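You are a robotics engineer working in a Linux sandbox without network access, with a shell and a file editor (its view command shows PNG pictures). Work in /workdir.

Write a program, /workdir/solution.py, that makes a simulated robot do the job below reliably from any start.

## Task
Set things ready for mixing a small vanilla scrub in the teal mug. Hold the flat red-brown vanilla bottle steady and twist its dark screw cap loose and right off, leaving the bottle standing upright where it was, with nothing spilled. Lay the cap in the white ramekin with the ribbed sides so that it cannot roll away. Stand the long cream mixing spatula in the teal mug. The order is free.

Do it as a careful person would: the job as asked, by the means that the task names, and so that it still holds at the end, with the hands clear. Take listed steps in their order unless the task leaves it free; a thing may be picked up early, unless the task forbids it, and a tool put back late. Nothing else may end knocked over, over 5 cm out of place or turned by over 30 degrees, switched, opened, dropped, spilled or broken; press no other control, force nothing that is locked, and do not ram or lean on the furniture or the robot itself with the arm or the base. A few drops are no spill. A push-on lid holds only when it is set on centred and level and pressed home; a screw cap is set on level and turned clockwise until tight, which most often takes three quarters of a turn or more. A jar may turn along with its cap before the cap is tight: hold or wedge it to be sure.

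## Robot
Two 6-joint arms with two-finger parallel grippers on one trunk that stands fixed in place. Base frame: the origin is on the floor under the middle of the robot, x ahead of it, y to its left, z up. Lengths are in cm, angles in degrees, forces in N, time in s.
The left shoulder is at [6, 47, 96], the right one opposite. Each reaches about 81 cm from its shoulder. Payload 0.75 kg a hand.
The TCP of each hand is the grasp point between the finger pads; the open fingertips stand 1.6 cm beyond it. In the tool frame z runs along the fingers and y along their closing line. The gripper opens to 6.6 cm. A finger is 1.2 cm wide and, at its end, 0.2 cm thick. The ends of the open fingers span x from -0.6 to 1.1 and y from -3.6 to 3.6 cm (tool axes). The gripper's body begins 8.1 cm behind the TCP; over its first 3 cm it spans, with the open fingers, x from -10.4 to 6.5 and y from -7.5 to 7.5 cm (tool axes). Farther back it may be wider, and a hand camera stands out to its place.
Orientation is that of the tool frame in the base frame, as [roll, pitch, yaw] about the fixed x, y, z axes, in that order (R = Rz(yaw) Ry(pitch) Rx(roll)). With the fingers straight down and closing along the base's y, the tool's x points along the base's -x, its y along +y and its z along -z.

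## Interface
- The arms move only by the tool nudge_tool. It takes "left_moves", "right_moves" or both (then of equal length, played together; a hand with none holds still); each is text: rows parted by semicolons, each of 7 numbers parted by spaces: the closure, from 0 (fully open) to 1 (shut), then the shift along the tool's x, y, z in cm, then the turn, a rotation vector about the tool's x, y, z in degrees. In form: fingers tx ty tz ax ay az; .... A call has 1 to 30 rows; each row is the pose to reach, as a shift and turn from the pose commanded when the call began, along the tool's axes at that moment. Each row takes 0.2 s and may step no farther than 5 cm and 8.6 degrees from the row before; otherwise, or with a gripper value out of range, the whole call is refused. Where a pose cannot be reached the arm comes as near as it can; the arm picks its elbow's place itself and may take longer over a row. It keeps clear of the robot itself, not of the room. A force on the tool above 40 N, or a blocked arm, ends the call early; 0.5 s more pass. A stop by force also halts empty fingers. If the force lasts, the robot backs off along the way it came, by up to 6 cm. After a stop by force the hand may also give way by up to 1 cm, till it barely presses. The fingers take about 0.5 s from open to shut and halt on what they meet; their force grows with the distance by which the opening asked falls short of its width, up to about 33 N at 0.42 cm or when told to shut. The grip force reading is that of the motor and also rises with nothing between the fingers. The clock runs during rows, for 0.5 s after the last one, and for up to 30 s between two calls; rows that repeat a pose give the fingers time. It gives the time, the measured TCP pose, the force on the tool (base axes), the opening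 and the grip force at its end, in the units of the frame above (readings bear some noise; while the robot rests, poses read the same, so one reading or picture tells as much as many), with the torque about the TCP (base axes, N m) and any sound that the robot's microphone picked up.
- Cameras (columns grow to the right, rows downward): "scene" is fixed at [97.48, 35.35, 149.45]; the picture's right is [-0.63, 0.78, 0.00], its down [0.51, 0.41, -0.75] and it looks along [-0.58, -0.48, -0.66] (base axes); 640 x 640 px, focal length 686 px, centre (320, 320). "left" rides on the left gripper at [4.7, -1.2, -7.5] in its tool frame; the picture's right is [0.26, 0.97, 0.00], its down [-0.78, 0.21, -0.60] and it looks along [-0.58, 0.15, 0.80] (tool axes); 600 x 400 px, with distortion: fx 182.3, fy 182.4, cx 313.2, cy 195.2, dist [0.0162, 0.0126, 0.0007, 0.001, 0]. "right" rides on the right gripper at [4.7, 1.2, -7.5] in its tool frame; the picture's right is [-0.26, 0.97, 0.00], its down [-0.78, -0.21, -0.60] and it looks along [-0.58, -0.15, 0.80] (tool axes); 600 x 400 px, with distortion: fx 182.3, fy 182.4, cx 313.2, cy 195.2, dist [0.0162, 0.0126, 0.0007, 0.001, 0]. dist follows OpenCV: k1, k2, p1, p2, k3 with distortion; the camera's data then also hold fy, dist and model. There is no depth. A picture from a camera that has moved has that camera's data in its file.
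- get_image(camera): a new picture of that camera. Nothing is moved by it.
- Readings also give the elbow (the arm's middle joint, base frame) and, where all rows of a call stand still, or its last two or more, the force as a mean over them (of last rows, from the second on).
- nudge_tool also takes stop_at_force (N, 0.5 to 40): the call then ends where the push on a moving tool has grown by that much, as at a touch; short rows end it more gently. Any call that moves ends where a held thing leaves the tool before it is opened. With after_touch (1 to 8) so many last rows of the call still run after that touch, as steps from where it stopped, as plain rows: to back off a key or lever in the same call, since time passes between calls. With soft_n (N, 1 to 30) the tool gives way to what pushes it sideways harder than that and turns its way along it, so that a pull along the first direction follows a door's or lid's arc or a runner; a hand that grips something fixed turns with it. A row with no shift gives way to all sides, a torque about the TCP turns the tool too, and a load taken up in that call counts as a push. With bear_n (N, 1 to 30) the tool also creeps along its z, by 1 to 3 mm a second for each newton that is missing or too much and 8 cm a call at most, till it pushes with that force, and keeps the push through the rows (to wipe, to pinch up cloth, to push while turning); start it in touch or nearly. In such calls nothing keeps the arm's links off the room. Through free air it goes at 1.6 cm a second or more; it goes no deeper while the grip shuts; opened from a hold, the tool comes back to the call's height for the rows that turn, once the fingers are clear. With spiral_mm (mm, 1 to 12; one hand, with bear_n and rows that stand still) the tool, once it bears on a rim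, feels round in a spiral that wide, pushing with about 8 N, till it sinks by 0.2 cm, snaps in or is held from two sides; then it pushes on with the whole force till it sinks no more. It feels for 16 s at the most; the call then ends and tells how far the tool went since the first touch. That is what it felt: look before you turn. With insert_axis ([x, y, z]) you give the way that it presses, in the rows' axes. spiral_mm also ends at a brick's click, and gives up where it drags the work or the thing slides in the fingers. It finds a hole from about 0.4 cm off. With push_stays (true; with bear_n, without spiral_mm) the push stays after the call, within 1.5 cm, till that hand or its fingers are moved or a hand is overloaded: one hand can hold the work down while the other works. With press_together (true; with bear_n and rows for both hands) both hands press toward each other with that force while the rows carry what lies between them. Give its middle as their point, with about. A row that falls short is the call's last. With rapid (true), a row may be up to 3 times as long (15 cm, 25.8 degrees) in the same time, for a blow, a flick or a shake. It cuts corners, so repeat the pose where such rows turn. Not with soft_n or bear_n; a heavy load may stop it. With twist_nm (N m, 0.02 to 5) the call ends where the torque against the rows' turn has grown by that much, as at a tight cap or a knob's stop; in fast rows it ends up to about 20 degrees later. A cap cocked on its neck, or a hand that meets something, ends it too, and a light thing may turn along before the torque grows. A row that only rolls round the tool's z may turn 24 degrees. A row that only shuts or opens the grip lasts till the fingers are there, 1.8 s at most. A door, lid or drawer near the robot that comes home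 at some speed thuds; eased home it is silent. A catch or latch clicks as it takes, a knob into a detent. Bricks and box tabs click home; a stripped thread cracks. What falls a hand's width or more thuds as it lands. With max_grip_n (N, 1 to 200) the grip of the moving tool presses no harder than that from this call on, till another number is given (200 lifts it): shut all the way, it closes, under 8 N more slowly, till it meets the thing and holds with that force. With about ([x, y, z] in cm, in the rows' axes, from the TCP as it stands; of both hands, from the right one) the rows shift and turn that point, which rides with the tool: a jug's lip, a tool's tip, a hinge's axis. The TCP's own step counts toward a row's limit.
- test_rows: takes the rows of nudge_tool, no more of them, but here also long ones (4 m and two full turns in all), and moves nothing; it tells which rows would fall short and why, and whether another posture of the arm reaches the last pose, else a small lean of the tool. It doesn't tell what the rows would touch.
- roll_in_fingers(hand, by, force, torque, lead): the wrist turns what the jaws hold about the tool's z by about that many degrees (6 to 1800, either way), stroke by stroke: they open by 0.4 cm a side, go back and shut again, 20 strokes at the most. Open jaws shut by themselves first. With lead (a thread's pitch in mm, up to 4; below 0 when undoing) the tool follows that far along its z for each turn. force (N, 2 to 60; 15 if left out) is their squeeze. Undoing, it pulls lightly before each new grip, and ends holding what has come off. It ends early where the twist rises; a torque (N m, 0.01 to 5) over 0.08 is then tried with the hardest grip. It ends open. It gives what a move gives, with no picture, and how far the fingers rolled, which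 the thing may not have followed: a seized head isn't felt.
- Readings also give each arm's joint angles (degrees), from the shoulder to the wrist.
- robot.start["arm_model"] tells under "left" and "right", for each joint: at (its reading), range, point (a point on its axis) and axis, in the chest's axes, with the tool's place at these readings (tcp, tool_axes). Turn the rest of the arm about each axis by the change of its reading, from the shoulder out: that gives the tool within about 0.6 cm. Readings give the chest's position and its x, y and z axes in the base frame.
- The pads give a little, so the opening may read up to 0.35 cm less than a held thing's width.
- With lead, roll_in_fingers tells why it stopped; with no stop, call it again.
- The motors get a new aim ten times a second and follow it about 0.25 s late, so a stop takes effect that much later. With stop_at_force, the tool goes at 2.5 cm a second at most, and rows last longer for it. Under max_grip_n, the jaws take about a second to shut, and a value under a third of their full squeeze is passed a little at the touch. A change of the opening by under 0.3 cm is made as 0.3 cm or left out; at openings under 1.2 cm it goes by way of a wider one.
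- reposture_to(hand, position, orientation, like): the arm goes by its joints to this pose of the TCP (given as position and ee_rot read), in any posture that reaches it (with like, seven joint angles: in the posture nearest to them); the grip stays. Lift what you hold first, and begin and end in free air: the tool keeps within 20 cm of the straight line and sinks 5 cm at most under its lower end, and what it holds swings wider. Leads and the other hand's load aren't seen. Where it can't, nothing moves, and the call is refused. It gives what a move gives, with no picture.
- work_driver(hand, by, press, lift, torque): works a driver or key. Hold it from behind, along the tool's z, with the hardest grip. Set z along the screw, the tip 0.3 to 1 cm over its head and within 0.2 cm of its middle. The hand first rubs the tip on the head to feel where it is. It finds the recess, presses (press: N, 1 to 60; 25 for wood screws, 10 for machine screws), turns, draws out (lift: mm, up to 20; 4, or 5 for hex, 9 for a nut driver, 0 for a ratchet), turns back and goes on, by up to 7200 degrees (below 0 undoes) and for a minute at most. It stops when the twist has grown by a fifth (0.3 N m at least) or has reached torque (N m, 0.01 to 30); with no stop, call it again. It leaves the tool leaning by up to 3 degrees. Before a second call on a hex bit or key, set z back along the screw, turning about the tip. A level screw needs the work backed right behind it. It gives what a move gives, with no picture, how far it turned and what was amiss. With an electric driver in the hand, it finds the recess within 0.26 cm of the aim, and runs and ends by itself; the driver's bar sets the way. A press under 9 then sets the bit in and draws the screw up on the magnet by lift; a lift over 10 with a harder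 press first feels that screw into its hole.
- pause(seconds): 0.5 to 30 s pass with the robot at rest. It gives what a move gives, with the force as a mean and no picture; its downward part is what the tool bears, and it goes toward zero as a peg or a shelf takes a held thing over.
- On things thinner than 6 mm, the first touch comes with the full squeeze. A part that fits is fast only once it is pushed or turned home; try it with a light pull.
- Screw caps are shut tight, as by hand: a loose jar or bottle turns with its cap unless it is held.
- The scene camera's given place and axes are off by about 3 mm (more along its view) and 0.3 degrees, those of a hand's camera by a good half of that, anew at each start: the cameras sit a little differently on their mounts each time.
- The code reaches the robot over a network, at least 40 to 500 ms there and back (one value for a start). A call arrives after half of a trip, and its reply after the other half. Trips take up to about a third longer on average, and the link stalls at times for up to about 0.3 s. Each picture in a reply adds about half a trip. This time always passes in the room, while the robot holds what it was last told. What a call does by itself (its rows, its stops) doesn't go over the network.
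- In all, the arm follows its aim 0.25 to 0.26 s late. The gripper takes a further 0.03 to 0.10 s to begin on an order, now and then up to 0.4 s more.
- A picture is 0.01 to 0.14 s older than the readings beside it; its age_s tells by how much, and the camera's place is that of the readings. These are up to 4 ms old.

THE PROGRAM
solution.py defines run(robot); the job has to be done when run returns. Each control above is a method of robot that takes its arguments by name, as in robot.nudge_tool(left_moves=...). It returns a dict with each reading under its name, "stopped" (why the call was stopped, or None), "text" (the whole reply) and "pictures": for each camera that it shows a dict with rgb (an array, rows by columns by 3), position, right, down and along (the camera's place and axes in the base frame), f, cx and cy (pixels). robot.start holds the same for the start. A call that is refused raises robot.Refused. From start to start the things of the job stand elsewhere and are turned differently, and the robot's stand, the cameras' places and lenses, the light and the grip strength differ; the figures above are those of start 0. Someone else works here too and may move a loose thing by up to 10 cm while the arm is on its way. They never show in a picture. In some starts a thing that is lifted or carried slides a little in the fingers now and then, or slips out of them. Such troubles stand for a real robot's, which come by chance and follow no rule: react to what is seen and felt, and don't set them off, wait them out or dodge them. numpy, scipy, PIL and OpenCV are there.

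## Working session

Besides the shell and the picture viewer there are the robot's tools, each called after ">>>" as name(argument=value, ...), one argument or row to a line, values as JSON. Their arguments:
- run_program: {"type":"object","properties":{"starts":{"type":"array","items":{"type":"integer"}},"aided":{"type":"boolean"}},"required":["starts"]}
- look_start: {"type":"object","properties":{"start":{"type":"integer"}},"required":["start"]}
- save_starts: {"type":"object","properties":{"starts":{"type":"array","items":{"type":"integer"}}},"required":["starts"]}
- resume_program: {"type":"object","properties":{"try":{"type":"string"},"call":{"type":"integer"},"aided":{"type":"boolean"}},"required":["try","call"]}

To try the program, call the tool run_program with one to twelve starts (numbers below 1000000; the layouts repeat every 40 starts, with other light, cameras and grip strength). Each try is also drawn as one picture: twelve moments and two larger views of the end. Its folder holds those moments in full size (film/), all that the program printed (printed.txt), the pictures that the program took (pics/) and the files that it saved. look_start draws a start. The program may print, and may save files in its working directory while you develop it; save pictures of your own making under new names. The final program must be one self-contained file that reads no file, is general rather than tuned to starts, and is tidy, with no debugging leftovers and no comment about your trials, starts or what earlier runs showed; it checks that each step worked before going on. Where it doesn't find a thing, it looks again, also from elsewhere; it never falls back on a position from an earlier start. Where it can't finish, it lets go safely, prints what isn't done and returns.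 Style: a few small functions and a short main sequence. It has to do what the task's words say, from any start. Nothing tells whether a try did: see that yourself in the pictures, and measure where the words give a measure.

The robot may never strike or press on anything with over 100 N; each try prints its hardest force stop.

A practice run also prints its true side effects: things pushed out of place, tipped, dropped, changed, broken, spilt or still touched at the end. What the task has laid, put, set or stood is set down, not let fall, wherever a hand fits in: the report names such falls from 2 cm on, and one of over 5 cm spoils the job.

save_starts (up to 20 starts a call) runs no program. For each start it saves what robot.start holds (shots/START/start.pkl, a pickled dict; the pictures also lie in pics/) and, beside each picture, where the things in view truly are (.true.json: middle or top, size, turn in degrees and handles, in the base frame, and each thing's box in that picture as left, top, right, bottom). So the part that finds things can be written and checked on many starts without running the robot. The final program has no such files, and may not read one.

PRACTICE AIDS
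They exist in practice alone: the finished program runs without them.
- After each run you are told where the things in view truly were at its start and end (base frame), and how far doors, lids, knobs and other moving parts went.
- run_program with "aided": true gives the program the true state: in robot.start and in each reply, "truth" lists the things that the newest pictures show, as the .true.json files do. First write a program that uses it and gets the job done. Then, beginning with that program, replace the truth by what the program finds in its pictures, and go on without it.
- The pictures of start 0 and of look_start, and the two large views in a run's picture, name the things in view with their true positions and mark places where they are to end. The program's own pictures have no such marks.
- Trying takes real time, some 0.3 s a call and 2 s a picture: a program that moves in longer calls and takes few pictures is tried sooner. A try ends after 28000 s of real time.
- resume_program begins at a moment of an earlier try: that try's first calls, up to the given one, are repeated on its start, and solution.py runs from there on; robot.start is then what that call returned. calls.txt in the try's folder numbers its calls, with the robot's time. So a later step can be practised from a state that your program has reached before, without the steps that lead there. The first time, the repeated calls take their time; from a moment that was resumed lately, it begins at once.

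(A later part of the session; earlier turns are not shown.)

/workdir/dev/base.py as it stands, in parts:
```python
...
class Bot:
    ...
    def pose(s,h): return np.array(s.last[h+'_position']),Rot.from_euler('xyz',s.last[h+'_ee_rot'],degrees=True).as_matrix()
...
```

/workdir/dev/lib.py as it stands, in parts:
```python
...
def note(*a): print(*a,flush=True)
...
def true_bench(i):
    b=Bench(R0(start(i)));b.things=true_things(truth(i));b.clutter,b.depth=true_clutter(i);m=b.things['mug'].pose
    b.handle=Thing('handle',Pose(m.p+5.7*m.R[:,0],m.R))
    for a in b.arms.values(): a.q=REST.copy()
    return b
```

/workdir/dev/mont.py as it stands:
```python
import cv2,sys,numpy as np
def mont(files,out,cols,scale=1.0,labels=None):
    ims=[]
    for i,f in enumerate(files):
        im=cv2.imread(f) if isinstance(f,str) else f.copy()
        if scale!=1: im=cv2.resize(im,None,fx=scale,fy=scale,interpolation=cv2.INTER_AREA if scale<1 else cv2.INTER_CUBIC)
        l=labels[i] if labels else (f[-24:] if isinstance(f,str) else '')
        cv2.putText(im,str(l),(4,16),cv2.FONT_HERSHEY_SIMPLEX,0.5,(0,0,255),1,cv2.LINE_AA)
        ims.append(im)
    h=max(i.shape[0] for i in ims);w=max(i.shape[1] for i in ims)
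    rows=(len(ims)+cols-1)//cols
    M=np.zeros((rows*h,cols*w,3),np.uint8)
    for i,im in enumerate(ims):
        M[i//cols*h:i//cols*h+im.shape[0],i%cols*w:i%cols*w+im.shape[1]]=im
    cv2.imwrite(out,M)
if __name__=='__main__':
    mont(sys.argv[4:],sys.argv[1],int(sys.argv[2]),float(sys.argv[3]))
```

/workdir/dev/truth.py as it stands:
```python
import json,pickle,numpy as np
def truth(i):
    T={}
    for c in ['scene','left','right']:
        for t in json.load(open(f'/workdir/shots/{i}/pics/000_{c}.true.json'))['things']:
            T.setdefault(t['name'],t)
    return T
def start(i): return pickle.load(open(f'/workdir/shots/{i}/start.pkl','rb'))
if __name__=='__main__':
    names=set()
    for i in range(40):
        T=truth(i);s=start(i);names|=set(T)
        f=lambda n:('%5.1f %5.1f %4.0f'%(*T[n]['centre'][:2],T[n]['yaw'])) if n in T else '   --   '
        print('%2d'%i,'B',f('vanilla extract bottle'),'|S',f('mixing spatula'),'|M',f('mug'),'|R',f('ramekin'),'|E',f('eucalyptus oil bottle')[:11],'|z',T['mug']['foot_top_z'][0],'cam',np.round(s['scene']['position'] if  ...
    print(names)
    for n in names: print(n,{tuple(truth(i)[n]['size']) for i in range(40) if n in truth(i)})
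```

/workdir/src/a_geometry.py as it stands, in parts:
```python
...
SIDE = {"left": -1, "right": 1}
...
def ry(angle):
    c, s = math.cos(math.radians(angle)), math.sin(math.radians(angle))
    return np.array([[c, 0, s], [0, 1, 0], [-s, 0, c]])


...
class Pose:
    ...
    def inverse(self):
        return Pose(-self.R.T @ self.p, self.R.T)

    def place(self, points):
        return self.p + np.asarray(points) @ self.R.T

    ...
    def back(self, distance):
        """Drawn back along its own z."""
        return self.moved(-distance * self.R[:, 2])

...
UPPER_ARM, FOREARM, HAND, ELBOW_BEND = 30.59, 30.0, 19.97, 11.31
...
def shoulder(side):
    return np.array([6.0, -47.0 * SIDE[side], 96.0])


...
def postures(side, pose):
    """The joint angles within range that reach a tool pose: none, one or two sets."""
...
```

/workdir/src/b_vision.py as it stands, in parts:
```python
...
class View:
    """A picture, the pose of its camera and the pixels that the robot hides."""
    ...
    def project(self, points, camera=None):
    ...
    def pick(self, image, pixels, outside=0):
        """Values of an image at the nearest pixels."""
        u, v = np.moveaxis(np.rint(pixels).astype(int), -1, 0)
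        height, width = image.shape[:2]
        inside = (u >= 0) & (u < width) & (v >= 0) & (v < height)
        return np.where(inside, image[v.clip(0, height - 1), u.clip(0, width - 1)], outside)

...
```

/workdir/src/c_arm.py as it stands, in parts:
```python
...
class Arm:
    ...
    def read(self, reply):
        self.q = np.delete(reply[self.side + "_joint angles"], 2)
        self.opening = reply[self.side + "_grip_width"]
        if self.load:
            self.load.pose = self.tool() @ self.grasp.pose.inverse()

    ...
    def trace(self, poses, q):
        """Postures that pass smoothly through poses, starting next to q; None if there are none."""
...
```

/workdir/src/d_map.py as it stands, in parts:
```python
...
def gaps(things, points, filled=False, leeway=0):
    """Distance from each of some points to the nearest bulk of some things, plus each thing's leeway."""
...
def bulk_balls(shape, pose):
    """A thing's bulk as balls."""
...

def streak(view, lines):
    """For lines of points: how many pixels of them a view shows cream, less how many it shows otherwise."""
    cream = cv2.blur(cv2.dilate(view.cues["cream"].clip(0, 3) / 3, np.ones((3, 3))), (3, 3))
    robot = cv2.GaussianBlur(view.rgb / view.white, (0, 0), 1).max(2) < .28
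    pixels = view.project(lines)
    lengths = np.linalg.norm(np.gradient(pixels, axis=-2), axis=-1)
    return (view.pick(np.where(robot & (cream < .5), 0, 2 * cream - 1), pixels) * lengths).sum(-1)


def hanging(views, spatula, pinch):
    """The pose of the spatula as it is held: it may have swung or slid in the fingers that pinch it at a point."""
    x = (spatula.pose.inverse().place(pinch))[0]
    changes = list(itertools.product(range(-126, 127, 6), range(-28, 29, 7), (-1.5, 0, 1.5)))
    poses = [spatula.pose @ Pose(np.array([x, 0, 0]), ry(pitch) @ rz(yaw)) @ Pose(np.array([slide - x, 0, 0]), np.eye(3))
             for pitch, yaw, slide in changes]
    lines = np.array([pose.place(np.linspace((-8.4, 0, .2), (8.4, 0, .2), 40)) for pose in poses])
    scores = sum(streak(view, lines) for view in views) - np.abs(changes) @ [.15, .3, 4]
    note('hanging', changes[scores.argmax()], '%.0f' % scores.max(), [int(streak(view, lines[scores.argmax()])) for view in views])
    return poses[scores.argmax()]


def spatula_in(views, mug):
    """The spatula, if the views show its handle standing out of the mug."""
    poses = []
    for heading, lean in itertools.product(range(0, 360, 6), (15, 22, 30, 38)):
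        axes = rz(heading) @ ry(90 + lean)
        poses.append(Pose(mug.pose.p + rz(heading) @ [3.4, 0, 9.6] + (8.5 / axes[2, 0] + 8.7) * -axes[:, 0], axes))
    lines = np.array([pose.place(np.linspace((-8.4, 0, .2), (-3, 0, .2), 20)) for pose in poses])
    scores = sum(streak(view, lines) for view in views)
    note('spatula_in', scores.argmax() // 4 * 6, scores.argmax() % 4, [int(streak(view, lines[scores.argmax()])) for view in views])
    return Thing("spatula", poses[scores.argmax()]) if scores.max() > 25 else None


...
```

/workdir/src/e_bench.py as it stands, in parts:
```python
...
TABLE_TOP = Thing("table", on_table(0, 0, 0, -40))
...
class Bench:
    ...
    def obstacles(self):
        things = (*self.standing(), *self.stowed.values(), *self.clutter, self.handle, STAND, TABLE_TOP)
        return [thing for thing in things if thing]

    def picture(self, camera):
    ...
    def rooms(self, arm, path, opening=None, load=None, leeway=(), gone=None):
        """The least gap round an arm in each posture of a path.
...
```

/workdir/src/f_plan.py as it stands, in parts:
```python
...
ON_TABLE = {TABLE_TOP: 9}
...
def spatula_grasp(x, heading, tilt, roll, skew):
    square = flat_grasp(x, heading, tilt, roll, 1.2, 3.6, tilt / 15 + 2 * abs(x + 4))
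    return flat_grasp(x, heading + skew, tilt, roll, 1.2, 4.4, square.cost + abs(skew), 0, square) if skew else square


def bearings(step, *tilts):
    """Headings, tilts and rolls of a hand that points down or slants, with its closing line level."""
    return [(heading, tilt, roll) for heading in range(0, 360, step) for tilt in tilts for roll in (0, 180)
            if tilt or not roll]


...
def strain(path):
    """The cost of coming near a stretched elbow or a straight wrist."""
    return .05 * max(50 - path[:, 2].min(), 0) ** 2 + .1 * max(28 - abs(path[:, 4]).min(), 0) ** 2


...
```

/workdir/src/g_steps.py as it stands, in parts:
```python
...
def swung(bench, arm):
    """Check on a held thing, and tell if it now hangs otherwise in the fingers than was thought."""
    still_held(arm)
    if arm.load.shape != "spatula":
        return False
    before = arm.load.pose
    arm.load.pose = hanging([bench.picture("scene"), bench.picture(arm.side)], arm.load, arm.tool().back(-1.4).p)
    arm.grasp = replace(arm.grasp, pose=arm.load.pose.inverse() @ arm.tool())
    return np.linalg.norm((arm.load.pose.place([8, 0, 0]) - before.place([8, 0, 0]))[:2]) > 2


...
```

>>> run_program(
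  starts=[36],
  aided=true,
)

```text
start 36: the program ran to its end; ended at 218 s after 178 calls; force stops 0; side effects: none; picture: runs/016_start36/film.png
truly, at the start (base frame, cm): vanilla extract bottle middle [43.7, 2.9, 81.1], turned -84.0 degrees; vanilla cap middle [43.7, 2.9, 85.8], turned -84.0 degrees; table ramekin top [31.4, 20.0, 76.8], turned 91.0 degrees; mixing spatula middle [44.0, 17.5, 76.2], turned -69.0 degrees; mug middle [33.1, -7.3, 80.7], turned -149.0 degrees; ramekin middle [31.4, 20.0, 78.3], turned 91.0 degrees; lid middle [51.5, 17.5, 83.4], turned -70.0 degrees; lid middle [60.0, -6.5, 83.4], turned -105.0 degrees; gift jar lid middle [55.5, 5.0, 81.1], turned -90.0 degrees; eucalyptus oil bottle middle [51.5, 17.5, 80.0], turned -70.0 degrees; tea tree oil bottle middle [60.0, -6.5, 80.0], turned -105.0 degrees; lid middle [63.5, -13.5, 83.4], turned -80.0 degrees; small gift jar middle [55.5, 5.0, 78.8], turned -90.0 degrees; lavender oil bottle middle [63.5, -13.5, 80.0], turned -80.0 degrees; gift jar lid middle [63.0, 16.5, 81.1], turned -50.0 degrees; metal screw band middle [58.5, -30.2, 76.8], turned -60.0 degrees
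truly, at the end (base frame, cm): vanilla extract bottle middle [43.7, 2.9, 81.1], turned -84.0 degrees; vanilla cap middle [43.7, 2.9, 85.8], turned -84.0 degrees; table ramekin top [31.4, 20.0, 76.8], turned 91.0 degrees; mixing spatula middle [45.1, 15.5, 76.2], turned -65.0 degrees; mug middle [33.1, -7.3, 80.7], turned -149.0 degrees; ramekin middle [31.4, 20.0, 78.3], turned 91.0 degrees; lid middle [51.5, 17.5, 83.4], turned -70.0 degrees; eucalyptus oil bottle middle [51.5, 17.5, 80.0], turned -70.0 degrees; metal screw band middle [58.5, -30.2, 76.8], turned -60.0 degrees; flat metal lid middle [58.5, -30.2, 76.1], turned -76.0 degrees; honey bottle middle [61.6, -40.9, 78.8], turned -66.0 degrees; gift jar lid middle [63.0, 16.5, 81.1], turned -50.0 degrees; lid middle [63.5, -13.5, 83.4], turned -80.0 degrees; gift jar lid middle [55.5, 5.0, 81.1], turned -90.0 degrees; lid middle [60.0, -6.5, 83.4], turned -105.0 degrees; quilted glass jar middle [61.1, -49.9, 81.1], turned -90.0 degrees
truly, parts that move: dial turns from 0 (shut) to 355 (open) degrees: 0 at the start, 0 to 0 on the way, 0 at the end
```

```bash
cd /workdir; grep -v -E "check|look" runs/016_start36/notes.txt | cut -c1-260
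```

```text
[17] TRY 40 0 left [-4.99  0.    1.68] [ 0.64  0.   -0.77] [-0.77  0.   -0.64]
[28] at [ 0.11 -0.1  -0.06 -0.3  -0.24 -0.11]
[29] took spatula 1.16 [ 0.03 -0.28 -0.1  -0.57 -0.29 -0.61]
[30] closed {'centre': [44.0, 17.4, 76.3], 'size': [17.5, 2.1, 0.5], 'yaw': -68.0, 'tilt': 0, 'foot_top_z': [76.0, 76.5]} believed [43.36 17.58 76.  ] -69 0.0 1.16
[32] lifted {'centre': [43.7, 17.5, 85.1], 'size': [17.5, 2.1, 0.5], 'yaw': -69.0, 'tilt': 0, 'foot_top_z': [84.8, 85.4]} believed [43.18 17.31 84.82] -70 0.01232510046760287 1.14
[34] hanging (0, 0, 0) 111 [59, 50]
[35] seen {'centre': [43.7, 17.5, 85.1], 'size': [17.5, 2.1, 0.5], 'yaw': -69.0, 'tilt': 0, 'foot_top_z': [84.8, 85.4]} believed [43.18 17.31 84.82] -70 0.01232510046760287 1.14
[38] set [ 0.18 -0.09 -0.06 -0.14 -0.09  0.21] 1.14
[43] TRY 55 0 left [-5.28  0.    1.49] [ 0.82  0.   -0.57] [-0.57  0.   -0.82]
[55] at [ 0.17  0.08 -0.11 -0.3  -0.52  0.08]
[56] took spatula 1.16 [ 0.06 -0.16 -0.09 -0.43 -0.71 -0.39]
[57] closed {'centre': [44.0, 17.3, 76.3], 'size': [17.5, 2.1, 0.5], 'yaw': -67.0, 'tilt': 0, 'foot_top_z': [76.0, 76.5]} believed [43.18 17.59 76.  ] -69 0.0 1.16
[59] lifted {'centre': [44.1, 17.3, 85.4], 'size': [17.5, 2.1, 0.5], 'yaw': -67.0, 'tilt': 0, 'foot_top_z': [85.1, 85.7]} believed [43.3  17.42 85.02] -69 0.007669246317517847 1.16
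[61] hanging (0, 0, 0) 71 [76, -5]
[62] seen {'centre': [44.2, 17.3, 85.5], 'size': [17.5, 2.1, 0.5], 'yaw': -67.0, 'tilt': 0, 'foot_top_z': [85.2, 85.7]} believed [43.3  17.42 85.02] -69 0.007669246317517847 1.16
[65] set [ 0.07 -0.15 -0.01 -0.35 -0.32 -0.23] 1.16
[71] TRY 40 18 left [-4.94  0.31  1.68] [ 0.61 -0.2  -0.77] [-0.73  0.24 -0.64]
[84] at [ 0.1   0.16  0.    0.05 -0.69 -0.35]
[85] took spatula 1.18 [ 0.17 -0.15  0.02 -0.23 -0.75 -0.31]
[86] closed {'centre': [42.9, 16.5, 76.3], 'size': [17.5, 2.1, 0.5], 'yaw': -88.0, 'tilt': 1, 'foot_top_z': [76.0, 76.5]} believed [43.53 17.38 76.  ] -68 0.0 1.18
[88] lifted {'centre': [42.8, 16.6, 85.2], 'size': [17.5, 2.1, 0.5], 'yaw': -88.0, 'tilt': 0, 'foot_top_z': [84.9, 85.4]} believed [42.33 17.05 84.86] -87 -9.36535738844073e-05 1.18
[90] hanging (0, 0, 0) 51 [41, 9]
[91] seen {'centre': [42.8, 16.6, 85.2], 'size': [17.5, 2.1, 0.5], 'yaw': -88.0, 'tilt': 0, 'foot_top_z': [84.9, 85.5]} believed [42.33 17.05 84.86] -87 -9.36535738844073e-05 1.18
[94] set [ 0.15 -0.03  0.04 -0.28 -0.2   0.13] 1.18
[99] TRY 40 35 left [-4.81  0.57  1.68] [ 0.53 -0.37 -0.77] [-0.63  0.44 -0.64]
[110] at [ 0.25  0.14  0.11 -0.22 -0.4  -0.14]
[111] took spatula 1.18 [ 0.38 -0.27  0.34 -0.83 -0.67  0.29]
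[112] closed {'centre': [42.1, 15.8, 76.3], 'size': [17.5, 2.1, 0.5], 'yaw': -102.0, 'tilt': 1, 'foot_top_z': [76.0, 76.5]} believed [43.37 17.   76.  ] -68 0.0 1.18
[114] lifted {'centre': [41.8, 15.8, 85.1], 'size': [17.5, 2.1, 0.5], 'yaw': -102.0, 'tilt': 1, 'foot_top_z': [84.8, 85.3]} believed [41.14 16.52 85.15] -103 0.007682781202691396 1.18
[116] hanging (0, -7, 0) 13 [0, 14]
[117] seen {'centre': [41.9, 15.8, 85.1], 'size': [17.5, 2.1, 0.5], 'yaw': -102.0, 'tilt': 1, 'foot_top_z': [84.8, 85.4]} believed [40.66 16.66 85.14] -110 0.006378500031947132 1.18
[120] set [ 0.28 -0.13  0.41 -0.67 -0.64  0.26] 1.18
[125] TRY 55 35 left [-5.05  0.74  1.49] [ 0.67 -0.47 -0.57] [-0.47  0.33 -0.82]
[137] at [ 0.26  0.23  0.06 -0.26 -0.12  0.05]
[138] took spatula 1.16 [ 0.47 -0.21  0.37 -0.84 -0.53  0.54]
[139] closed {'centre': [42.7, 15.1, 76.2], 'size': [17.5, 2.1, 0.5], 'yaw': -98.0, 'tilt': 0, 'foot_top_z': [76.0, 76.5]} believed [43.65 16.22 76.  ] -67 0.0 1.16
[141] lifted {'centre': [42.6, 15.0, 85.1], 'size': [17.5, 2.1, 0.5], 'yaw': -98.0, 'tilt': 0, 'foot_top_z': [84.8, 85.4]} believed [41.68 15.63 85.28] -101 0.006022552215193789 1.16
[143] hanging (6, 0, 1.5) 6 [29, -15]
[144] seen {'centre': [42.5, 15.0, 85.1], 'size': [17.5, 2.1, 0.5], 'yaw': -98.0, 'tilt': 0, 'foot_top_z': [84.8, 85.4]} believed [41.4  14.18 84.7 ] -101 -0.09852782541724286 1.16
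[147] set [ 0.36 -0.16  0.44 -0.68 -0.79 -0.09] 1.16
[153] TRY 20 0 left [-4.59  0.    1.71] [ 0.34  0.   -0.94] [0.94 0.   0.34]
[163] at [ 0.3  -0.16 -0.05 -0.56 -0.36  0.02]
[164] took spatula 1.14 [ 0.   -0.54 -0.04 -0.79 -0.55 -0.24]
[165] closed {'centre': [44.9, 15.1, 76.3], 'size': [17.5, 2.1, 0.5], 'yaw': -65.0, 'tilt': 0, 'foot_top_z': [76.0, 76.5]} believed [44.24 16.01 76.  ] -65 0.0 1.14
[167] lifted {'centre': [45.0, 15.5, 85.0], 'size': [17.5, 2.1, 0.5], 'yaw': -65.0, 'tilt': 1, 'foot_top_z': [84.7, 85.3]} believed [44.37 15.86 84.81] -65 0.01097150944386002 1.14
[169] hanging (0, 0, 0) 310 [64, 245]
[170] seen {'centre': [45.0, 15.5, 85.0], 'size': [17.5, 2.1, 0.5], 'yaw': -65.0, 'tilt': 1, 'foot_top_z': [84.8, 85.3]} believed [44.37 15.86 84.81] -65 0.01097150944386002 1.14
[173] set [ 0.05 -0.1  -0.04 -0.17 -0.25 -0.25] 1.14
[178] cpu 35
```

```bash
cd /workdir/dev; cat > z2.py <<'E'
from lib import *
L=pickle.load(open('/workdir/runs/016_start36/log.pkl','rb'));ims=[];lab=[]
for k in (60,61,115,116,142,143):
    c=L[k][1]['camera'];v=View(c,L[k][2]['pictures'][c])
    im=cv2.imread(glob.glob('/workdir/runs/016_start36/ov_%03d*'%k)[0]);cr=cv2.cvtColor((v.cues['cream']*31).astype(np.uint8),cv2.COLOR_GRAY2BGR)
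    if c=='scene':
        u=v.project(np.array([43,16,85.])).astype(int);sl=np.s_[max(u[1]-130,0):u[1]+130,max(u[0]-130,0):u[0]+130]
    else: sl=np.s_[0:260,170:430]
    ims+=[np.ascontiguousarray(im[sl]),np.ascontiguousarray(cr[sl])];lab+=[str(k),'']
mont(ims,'z.png',4,1.4,lab)
E
python z2.py
```

```text
(no output)
```

View /workdir/dev/z.png

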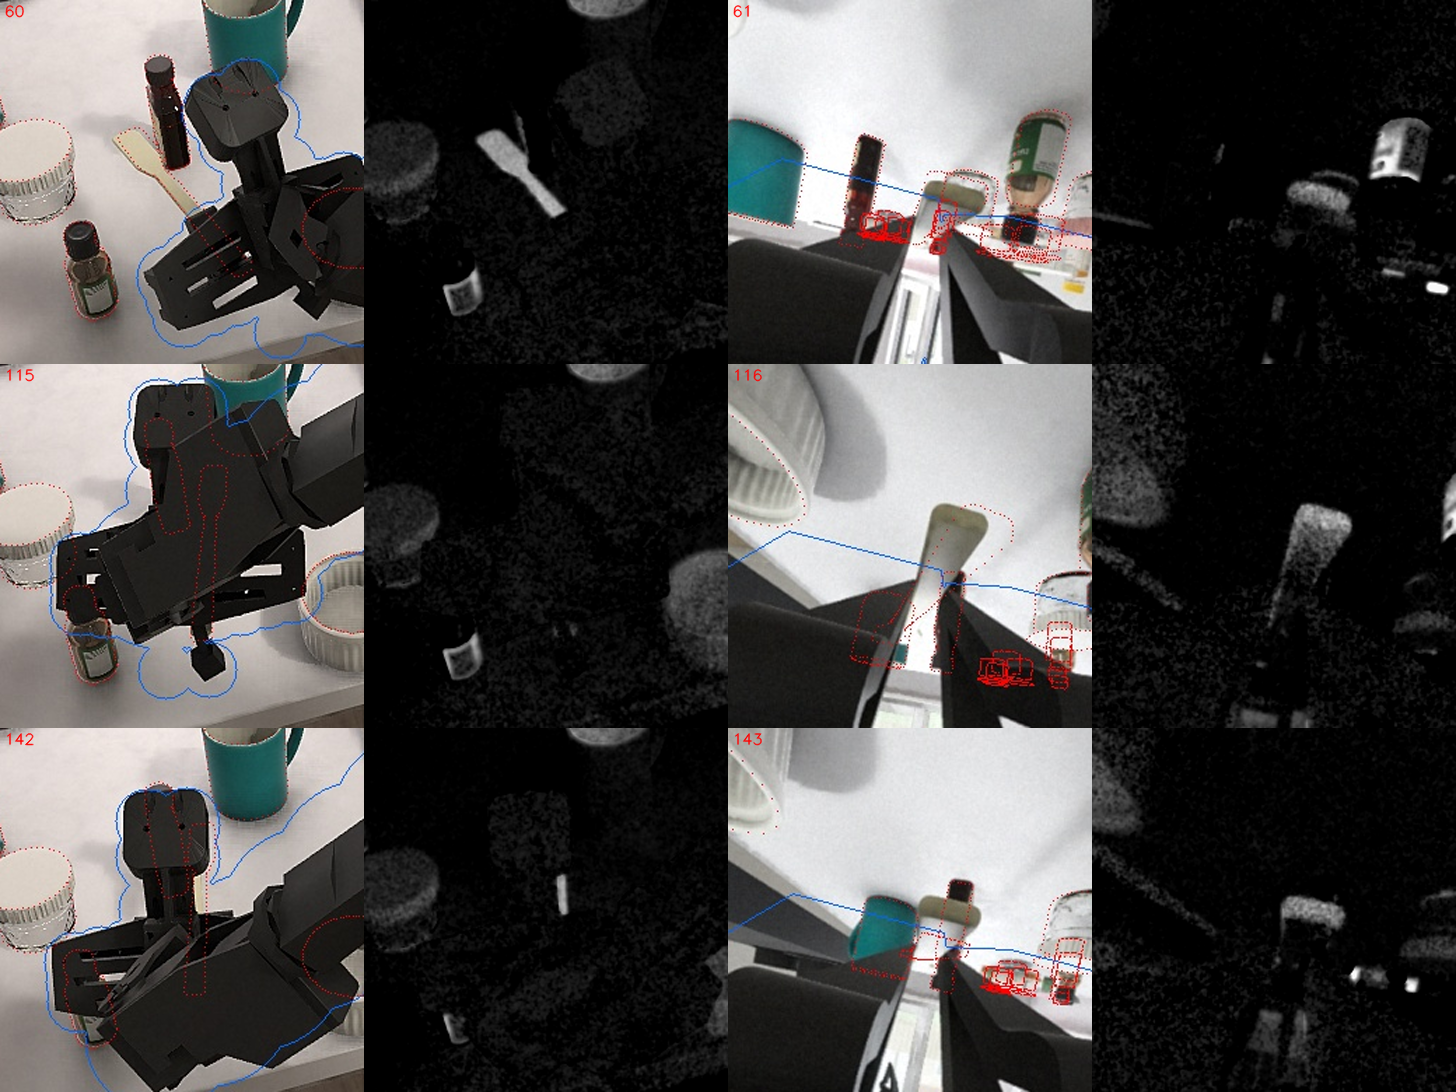

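```bash
cd /workdir; cat > dev/ed.py <<'E'
def sub(f,a,b,new):
    f='/workdir/src/'+f;s=open(f).read();i=s.index(a);j=s.index(b,i) if b else len(s)
    open(f,'w').write(s[:i]+new+s[j:])
def rep(f,a,b):
    f='/workdir/src/'+f;s=open(f).read();assert a in s,(f,a);open(f,'w').write(s.replace(a,b))
E
cd dev; python - <<'E'
from ed import *
sub('d_map.py','def streak','def spatula_in','''def streak(view, lines):
    """For lines of points: how many pixels of them a view shows cream, less some for those it shows otherwise."""
    cream = cv2.blur(cv2.dilate((view.cues["cream"] / 2 - .6).clip(0, 1), np.ones((4, 4))), (3, 3))
    robot = cv2.GaussianBlur(view.rgb / view.white, (0, 0), 1).max(2) < .3
    pixels = view.project(lines)
    lengths = np.linalg.norm(np.gradient(pixels, axis=-2), axis=-1)
    return (view.pick(cream - .3 * (1 - cream) * ~robot, pixels) * lengths).sum(-1)


def hanging(views, spatula, pinch):
    """The pose of the held spatula, which may have swung about the pinch or slid through it."""
    x = spatula.pose.inverse().place(pinch)[0] * np.eye(3)[0]
    changes = [(0, 0), *itertools.product(range(-126, 127, 5), (-1.5, 0, 1.5, 3))]
    poses = [spatula.pose @ Pose(x + ry(swing) @ ([slide, 0, 0] - x), ry(swing)) for swing, slide in changes]
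    lines = np.array([pose.place(np.linspace((-8.4, 0, .2), (8.4, 0, .2), 40)) for pose in poses])
    scores = sum(streak(view, lines) for view in views)
    best = (scores - np.abs(changes) @ [.1, 4]).argmax()
    note('hanging', changes[best], *[np.array([streak(view, lines[k]) for view in views]).round() for k in (0, best)])
    return poses[best if scores[best] > max(scores[0], 10) + 20 else 0]


''')
rep('g_steps.py','hanging([bench.picture("scene"), bench.picture(arm.side)], arm.load','hanging([bench.picture(camera) for camera in ("scene", *SIDE)], arm.load')
E
cat > z2.py <<'E'
from lib import *
for i in (28,29,32,39,33,7):
    b=true_bench(i);T=b.things;sp=T['spatula'];res=[]
    for a in b.arms.values():
      for x in (2,.5,-1,-2.5,-4,-5.5,-7,-8):
        for h,t,r in bearings(180,0,20,30,40,55,65):
          for sk in (0,-18,18,-35,35,-50,50,-62,62):
            if sk and t<25: continue
            g=spatula_grasp(x,h,t,r,sk);at=sp.pose@g.pose;ps=[at.back(7),at.back(3.5),at]
            if np.linalg.norm(at.back(HAND).p-shoulder(a.side))>60.6: continue
            for q in a.postures(ps[0]):
                p=a.trace(ps,q)
                if p:
                    p=np.array(p);r1=b.rooms(a,p,opening=g.opening,leeway=ON_TABLE,gone=sp).min()
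                    bl=bulk_balls('spatula',at@(g.square or g).pose.inverse());r2=(gaps([o for o in b.obstacles() if o not in(sp,TABLE_TOP)],bl[:,:3])-bl[:,3]).min()
                    res.append((round(min(r1,r2+.8,1.5)-strain(p)/30-abs(sk)/100,2),a.side,x,h,t,r,sk,'hand %.1f load %.1f strain %.0f q5 %.0f'%(r1,r2,strain(p),abs(p[:,4]).min())))
    print(i);[print('   ',*r) for r in sorted(res)[::-1][:5]]
E
python z2.py
```

```text
28
    0.88 left -7 180 30 180 62 hand 1.7 load 2.6 strain 0 q5 43
    0.88 left -7 180 30 180 62 hand 1.7 load 2.6 strain 0 q5 43
    0.88 left -7 0 40 0 -62 hand 1.7 load 4.4 strain 0 q5 27
    0.88 left -7 0 40 0 -62 hand 1.7 load 4.4 strain 0 q5 27
    0.88 left -8 180 30 180 62 hand 2.3 load 3.4 strain 0 q5 42
29
    1.31 left 2 0 40 0 18 hand 1.6 load 4.7 strain 0 q5 28
    1.31 left 2 0 40 0 18 hand 1.6 load 4.7 strain 0 q5 28
    1.14 left -1 0 30 0 35 hand 1.6 load 4.9 strain 0 q5 39
    1.06 left 2 0 40 180 35 hand 1.9 load 6.7 strain 3 q5 23
    1.06 left 2 0 40 0 35 hand 2.0 load 6.7 strain 3 q5 23
32
    0.88 left -7 180 30 180 62 hand 1.7 load 2.6 strain 0 q5 43
    0.88 left -7 180 30 180 62 hand 1.7 load 2.6 strain 0 q5 43
    0.88 left -8 180 30 180 62 hand 2.3 load 3.4 strain 0 q5 42
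    0.88 left -8 180 30 180 62 hand 2.3 load 3.4 strain 0 q5 42
    0.88 left -8 180 30 0 62 hand 2.2 load 3.4 strain 0 q5 42
39
    0.28 left -7 180 30 180 62 hand 0.9 load 0.5 strain 0 q5 47
    0.28 left -7 180 30 180 62 hand 0.9 load 0.5 strain 0 q5 47
    -0.08 left -8 180 30 180 62 hand 0.5 load 1.4 strain 0 q5 46
    -0.08 left -8 180 30 180 62 hand 0.5 load 1.4 strain 0 q5 46
    -0.52 left -8 180 30 0 62 hand 0.1 load 1.4 strain 0 q5 46
33
    1.42 left 2 0 20 0 0 hand 2.1 load 3.0 strain 2 q5 54
    1.25 left 0.5 0 20 0 0 hand 1.3 load 3.0 strain 0 q5 50
    1.15 left 2 0 30 180 35 hand 2.4 load 4.7 strain 0 q5 45
    1.15 left 2 0 30 180 35 hand 2.4 load 4.7 strain 0 q5 45
    1.15 left 2 0 30 0 35 hand 2.8 load 4.7 strain 0 q5 45
7
    1.03 left -1 180 20 0 0 hand 1.0 load 3.2 strain 0 q5 36
    0.98 left -5.5 180 20 0 0 hand 1.0 load 3.2 strain 0 q5 45
    0.96 left -2.5 180 20 0 0 hand 1.0 load 3.2 strain 0 q5 39
    0.95 left -2.5 180 30 180 0 hand 1.1 load 3.2 strain 5 q5 21
    0.95 left -7 180 30 0 0 hand 1.0 load 3.2 strain 0 q5 29
```

```bash
cd /workdir; ls; ls src dev; wc -l src/*; cat src/a_geometry.py src/c_arm.py
```

```text
__pycache__
dev
pics
runs
shots
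solution.py
src
start0
dev:
D.pkl
base.py
cal.py
cal2.py
e1.py
e2.py
e3.py
e4.py
e5.py
e7.py
ed.py
feas.py
feas2.py
fitshape.py
fr.py
g.py
kin.py
lg.py
lib.py
m0.png
m10.png
m12.png
m24.png
m36.png
mk.sh
mont.py
p1.py
p2.py
pa.txt
pb.txt
plat.py
plat2.py
sh.py
src_old
t1.py
t2.py
t3.py
t4.py
t5.py
t6.py
t7.py
t8.py
t8.txt
t9.py
top.py
truth.py
v1.py
wrap.py
z.png
z1.png
z2.png
z2.py

src:
a_geometry.py
b_vision.py
c_arm.py
d_map.py
e_bench.py
f_plan.py
g_steps.py
  167 src/a_geometry.py
  304 src/b_vision.py
  129 src/c_arm.py
  132 src/d_map.py
  167 src/e_bench.py
  243 src/f_plan.py
  270 src/g_steps.py
 1412 total
"""Uncap the vanilla bottle, lay the cap in the ramekin, stand the spatula in the mug.

Lengths are in cm and angles in degrees, in the robot's base frame. The scene camera
finds the things; each hand's camera then tells where that hand truly is among them.
"""
import contextlib
import copy
import functools
import itertools
import math
from dataclasses import dataclass, replace

import cv2
import numpy as np
from scipy import ndimage
from scipy.linalg import block_diag
from scipy.spatial.distance import cdist
from scipy.spatial.transform import Rotation

TABLE = 76.0
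UP = np.array([0.0, 0.0, 1.0])
SIDE = {"left": -1, "right": 1}


class Trouble(Exception):
    """A step did not work out."""


class Stopped(Trouble):
    """A move ended early."""


# ---------------------------------------------------------------- poses and kinematics

def spin(vector):
    """Rotation matrix of a rotation vector."""
    return cv2.Rodrigues(np.radians(vector))[0]


def turn_of(matrix):
    """Rotation vector of a rotation matrix."""
    return Rotation.from_matrix(matrix).as_rotvec(degrees=True)


def rz(angle):
    c, s = math.cos(math.radians(angle)), math.sin(math.radians(angle))
    return np.array([[c, -s, 0], [s, c, 0], [0, 0, 1]])


def ry(angle):
    c, s = math.cos(math.radians(angle)), math.sin(math.radians(angle))
    return np.array([[c, 0, s], [0, 1, 0], [-s, 0, c]])


def bearing(vector):
    return np.degrees(np.arctan2(vector[1], vector[0]))


def wrap(angle, period=360):
    return (angle + period / 2) % period - period / 2


def aim(heading, tilt=0, roll=0):
    """Tool axes with the fingers tilted from straight down toward a heading."""
    return rz(heading) @ ry(180 - tilt) @ rz(roll)


@dataclass(frozen=True)
class Pose:
    p: np.ndarray
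    R: np.ndarray

    def __matmul__(self, other):
        return Pose(self.p + self.R @ other.p, self.R @ other.R)

    def inverse(self):
        return Pose(-self.R.T @ self.p, self.R.T)

    def place(self, points):
        return self.p + np.asarray(points) @ self.R.T

    def moved(self, shift, turn=None):
        """Shifted, and turned about its own origin, along the base's axes."""
        return Pose(self.p + shift, self.R if turn is None else spin(turn) @ self.R)

    def offset_to(self, other):
        return np.r_[other.p - self.p, turn_of(other.R @ self.R.T)]

    def back(self, distance):
        """Drawn back along its own z."""
        return self.moved(-distance * self.R[:, 2])

    def toward(self, other, shares):
        """Poses on the straight way to another one."""
        offset = self.offset_to(other)
        return [self.moved(share * offset[:3], share * offset[3:]) for share in shares]


def on_table(x, y, yaw=0, height=0):
    return Pose(np.array([x, y, TABLE + height]), rz(yaw))


UPPER_ARM, FOREARM, HAND, ELBOW_BEND = 30.59, 30.0, 19.97, 11.31
JOINT_LOW = np.array([-170, -100, 20, -172, -102, -172])
JOINT_HIGH = np.array([170, 68, 170, 172, 122, 172])


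def shoulder(side):
    return np.array([6.0, -47.0 * SIDE[side], 96.0])


def forward(side, q):
    """Tool pose and elbow point at six joint angles."""
    s = SIDE[side]
    waist = rz(s * q[0])
    elbow = shoulder(side) + UPPER_ARM * (waist @ ry(q[1] + ELBOW_BEND))[:, 2]
    forearm = waist @ ry(q[1] + q[2])
    R = forearm @ rz(s * q[3]) @ ry(q[4]) @ rz(s * q[5])
    return Pose(elbow + FOREARM * forearm[:, 2] + HAND * R[:, 2], R), elbow


def postures(side, pose):
    """The joint angles within range that reach a tool pose: none, one or two sets."""
    s = SIDE[side]
    wrist = pose.p - HAND * pose.R[:, 2] - shoulder(side)
    cosine = (wrist @ wrist - UPPER_ARM ** 2 - FOREARM ** 2) / (2 * UPPER_ARM * FOREARM)
    if abs(cosine) > 1:
        return []
    bend = np.arccos(cosine)
    lean = np.arctan2(np.hypot(*wrist[:2]), wrist[2]) - np.arctan2(
        FOREARM * np.sin(bend), UPPER_ARM + FOREARM * cosine)
    arm = [s * bearing(wrist), np.degrees(lean) - ELBOW_BEND, np.degrees(bend) + ELBOW_BEND]
    W = (rz(bearing(wrist)) @ ry(arm[1] + arm[2])).T @ pose.R
    pitch = np.degrees(np.arccos(np.clip(W[2, 2], -1, 1)))
    both = [np.array(arm + [s * bearing(k * W[:2, 2]), k * pitch, s * bearing(k * W[2, :2] * [-1, 1])])
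            for k in (1, -1)]
    return [q for q in both if (q > JOINT_LOW).all() and (q < JOINT_HIGH).all()]


FINGER_BALLS = 18


@functools.lru_cache
def hand_balls(opening):
    """The gripper as balls (x, y, z, radius) in the tool frame, the fingers first."""
    finger = [(0, .3, 1, .6), (0, .4, -.3, .9), (0, .7, -1.8, 1.3), (-1, 1, -3.2, 1.2), (1.3, 1, -3.2, 1.2),
              (-1.5, 1, -4.8, 1.2), (1.9, 1, -4.6, 1.2), (-1, 1, -6.5, 1.2), (1, 1, -6.5, 1.2)]
    balls = [(x, s * (y + opening / 2), z, r) for s in (-1, 1) for x, y, z, r in finger]
    balls += [(s * (2.3 - .17 * abs(y)), y, -8.5, 1.3) for s in (-1, 0, 1) for y in np.linspace(-6.4, 6.4, 9)]
    balls += [(5.4, y, -8.3, 1.1) for y in (-1.3, 1.3)]
    balls += [(x, y, z, 1.3) for y in (-1.1, 1.1)
              for x, z in [(-9.4, -11), (-9.9, -12), (-7.6, -12), (-8, -13), (-5, -12.8)]]
    return np.array(balls + [(0, 0, z, 3.2) for z in (-12, -15, -18, -20)])


def arm_balls(side, tool, elbow, opening):
    """Gripper, forearm and upper arm as balls in the base frame."""
    hand, steps, wrist = hand_balls(opening), np.arange(1, 9)[:, None] / 8, tool.back(HAND).p
    centres = [tool.place(hand[:, :3]), wrist + steps * (elbow - wrist), elbow + steps * (shoulder(side) - elbow)]
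    return np.column_stack([np.concatenate(centres), np.append(hand[:, 3], [3.6] * 16)])




def apart(balls, others):
    """The least gap between two arms, whose balls are a little larger than they."""
    return (cdist(balls[:, :3], others[:, :3]) - balls[:, 3:] - others[:, 3]).min() + 1
# ---------------------------------------------------------------- the arms

WIDEST = 6.6
LAG_RISING = np.array([-.1, .6, 0, -.1, -.15, -.2])
LAG_FALLING = np.array([.1, 2.1, .5, .1, .2, .2])
FIRST_DOUBT = np.array([1, 1, 1, 2.5, 2.5, 2.5, .5, .5, .3, .5, .5, .5])
FRESH_DOUBT = np.array([.03, .03, .03, .1, .1, .1, .12, .12, .12, .35, .35, .35])


class Arm:
    """One arm: its readings, its last command and how far it truly is from its readings.

    That error is six joint offsets and a shift and turn of the tool. Friction keeps each joint
    behind its command by a lag that depends on the way it last moved.
    """

    def __init__(self, robot, side):
        self.robot, self.side = robot, side
        self.error, self.doubt = np.zeros(12), np.diag(FIRST_DOUBT ** 2)
        self.closure, self.load, self.grasp, self.partner = 0.0, None, None, None
        self.read(robot.start)
        self.command = self.q - (LAG_RISING + LAG_FALLING) / 2
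        self.mount = forward(side, self.q)[0].inverse() @ View(side, robot.start["pictures"][side]).camera

    def read(self, reply):
        self.q = np.delete(reply[self.side + "_joint angles"], 2)
        self.opening = reply[self.side + "_grip_width"]
        if self.load:
            self.load.pose = self.tool() @ self.grasp.pose.inverse()

    def heed(self, command, reply):
        self.read(reply)
        self.partner.read(reply)
        self.command = self.q - (LAG_RISING + LAG_FALLING) / 2 if reply["stopped"] else command
        if reply["stopped"]:
            raise Stopped(f"the {self.side} arm was stopped: {reply['stopped']}")

    def tool(self, q=None):
        """The tool's true pose, as far as it is known."""
        pose = forward(self.side, (self.q if q is None else q) + self.error[:6])[0]
        return pose.moved(self.error[6:9], self.error[9:])

    def balls(self, path=None, opening=None):
        """The arm as balls, in its posture or in each of a path's."""
        path = np.atleast_2d(self.q if path is None else path)
        return np.concatenate([arm_balls(self.side, self.tool(q), forward(self.side, q)[1], opening or self.opening)
                               for q in path])

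    def postures(self, pose, like=None):
        """Readings at which the tool is truly at a pose, the nearest first."""
        found = [q - self.error[:6] for q in postures(self.side, pose.moved(-self.error[6:9], -self.error[9:]))]
        like = self.q if like is None else like
        return sorted(found, key=lambda q: abs(q - like).sum())

    def trace(self, poses, q):
        """Postures that pass smoothly through poses, starting next to q; None if there are none."""
        path = []
        for pose in poses:
            near = self.postures(pose, q)
            if not near or abs(near[0] - q).max() > 35:
                return None
            q = near[0]
            path.append(q)
        return path

    def calibrate(self, view, things, slacks):
        """Learn the arm's error from where its camera sees things."""
        tool = self.tool()
        rates = [tool.offset_to(self.tool(self.q + step)) * 100 for step in np.eye(6) * .01]
        root = np.linalg.cholesky(self.doubt + np.diag(FRESH_DOUBT ** 2))
        sway = np.c_[np.transpose(rates), np.eye(6)] @ root
        change, doubt = align(view, things, slacks, tool, sway, register(view, things, tool, sway))
        self.error, self.doubt = self.error + root @ change, root @ doubt @ root.T

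    def send(self, poses):
        origin = forward(self.side, self.command)[0].inverse()
        rows = [(self.closure, *step.p, *turn_of(step.R)) for step in (origin @ pose for pose in poses)]
        text = ";".join(" ".join(f"{value:.3f}" for value in row) for row in rows)
        return self.robot.nudge_tool(**{self.side + "_moves": text})

    def follow(self, path):
        """Pass through postures, one a row, with commands that lead by the joints' lag."""
        for first in range(0, len(path), 29):
            lag, last, commands = self.q - self.command, self.q, []
            for q in path[first:first + 29]:
                lag = np.clip(lag - 8 * (q - last), np.minimum(lag, LAG_RISING), np.maximum(lag, LAG_FALLING))
                commands.append(q - lag)
                last = q
            self.heed(commands[-1], self.send([forward(self.side, q)[0] for q in commands + commands[-1:]]))

    def glide(self, goal, pace=1.5):
        """Move the tool along a straight line, by about pace cm a row."""
        offset = self.tool().offset_to(goal)
        count = int(max(np.linalg.norm(offset[:3]), np.linalg.norm(offset[3:]) / 2.5) / pace) + 1
        path = self.trace(self.tool().toward(goal, np.arange(1, count + 1) / count), self.q)
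        if path is None:
            raise Trouble(f"the {self.side} arm cannot reach where it should go")
        self.follow(path)

    def settle(self, goal, pace=1.5, within=.15):
        """Glide to a pose in free air and take up what the joints fall short."""
        for _ in range(4):
            offset = self.tool().offset_to(goal)
            if np.linalg.norm(offset[:3]) < within and np.linalg.norm(offset[3:]) < 6 * within:
                return
            self.glide(goal, pace)

    def swing(self, goal):
        """Go to a posture on a straight line of the joints, in shorter strides where one is refused."""
        lag = np.where(goal > self.q, LAG_RISING, LAG_FALLING)
        stops = [q for q in np.linspace(self.q, goal, 21)[1:-1] if abs(q[4]) > 15] + [goal]
        most = len(stops)
        while stops:
            count = np.clip(sum(abs(q - self.q).max() < 65 for q in stops), 1, most)
            command = stops[count - 1] - lag
            pose = forward(self.side, command)[0]
            try:
                self.heed(command, self.robot.reposture_to(
                    hand=self.side, position=pose.p.tolist(), like=np.insert(command, 2, 0).tolist(),
                    orientation=Rotation.from_matrix(pose.R).as_euler("xyz", degrees=True).tolist()))
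                stops = stops[count:]
            except self.robot.Refused:
                if count == 1:
                    raise
                most = count // 2

    def grip(self, opening):
        self.closure = float(np.clip(1 - opening / WIDEST, 0, 1))
        self.heed(self.command, self.send([forward(self.side, self.command)[0]]))
```

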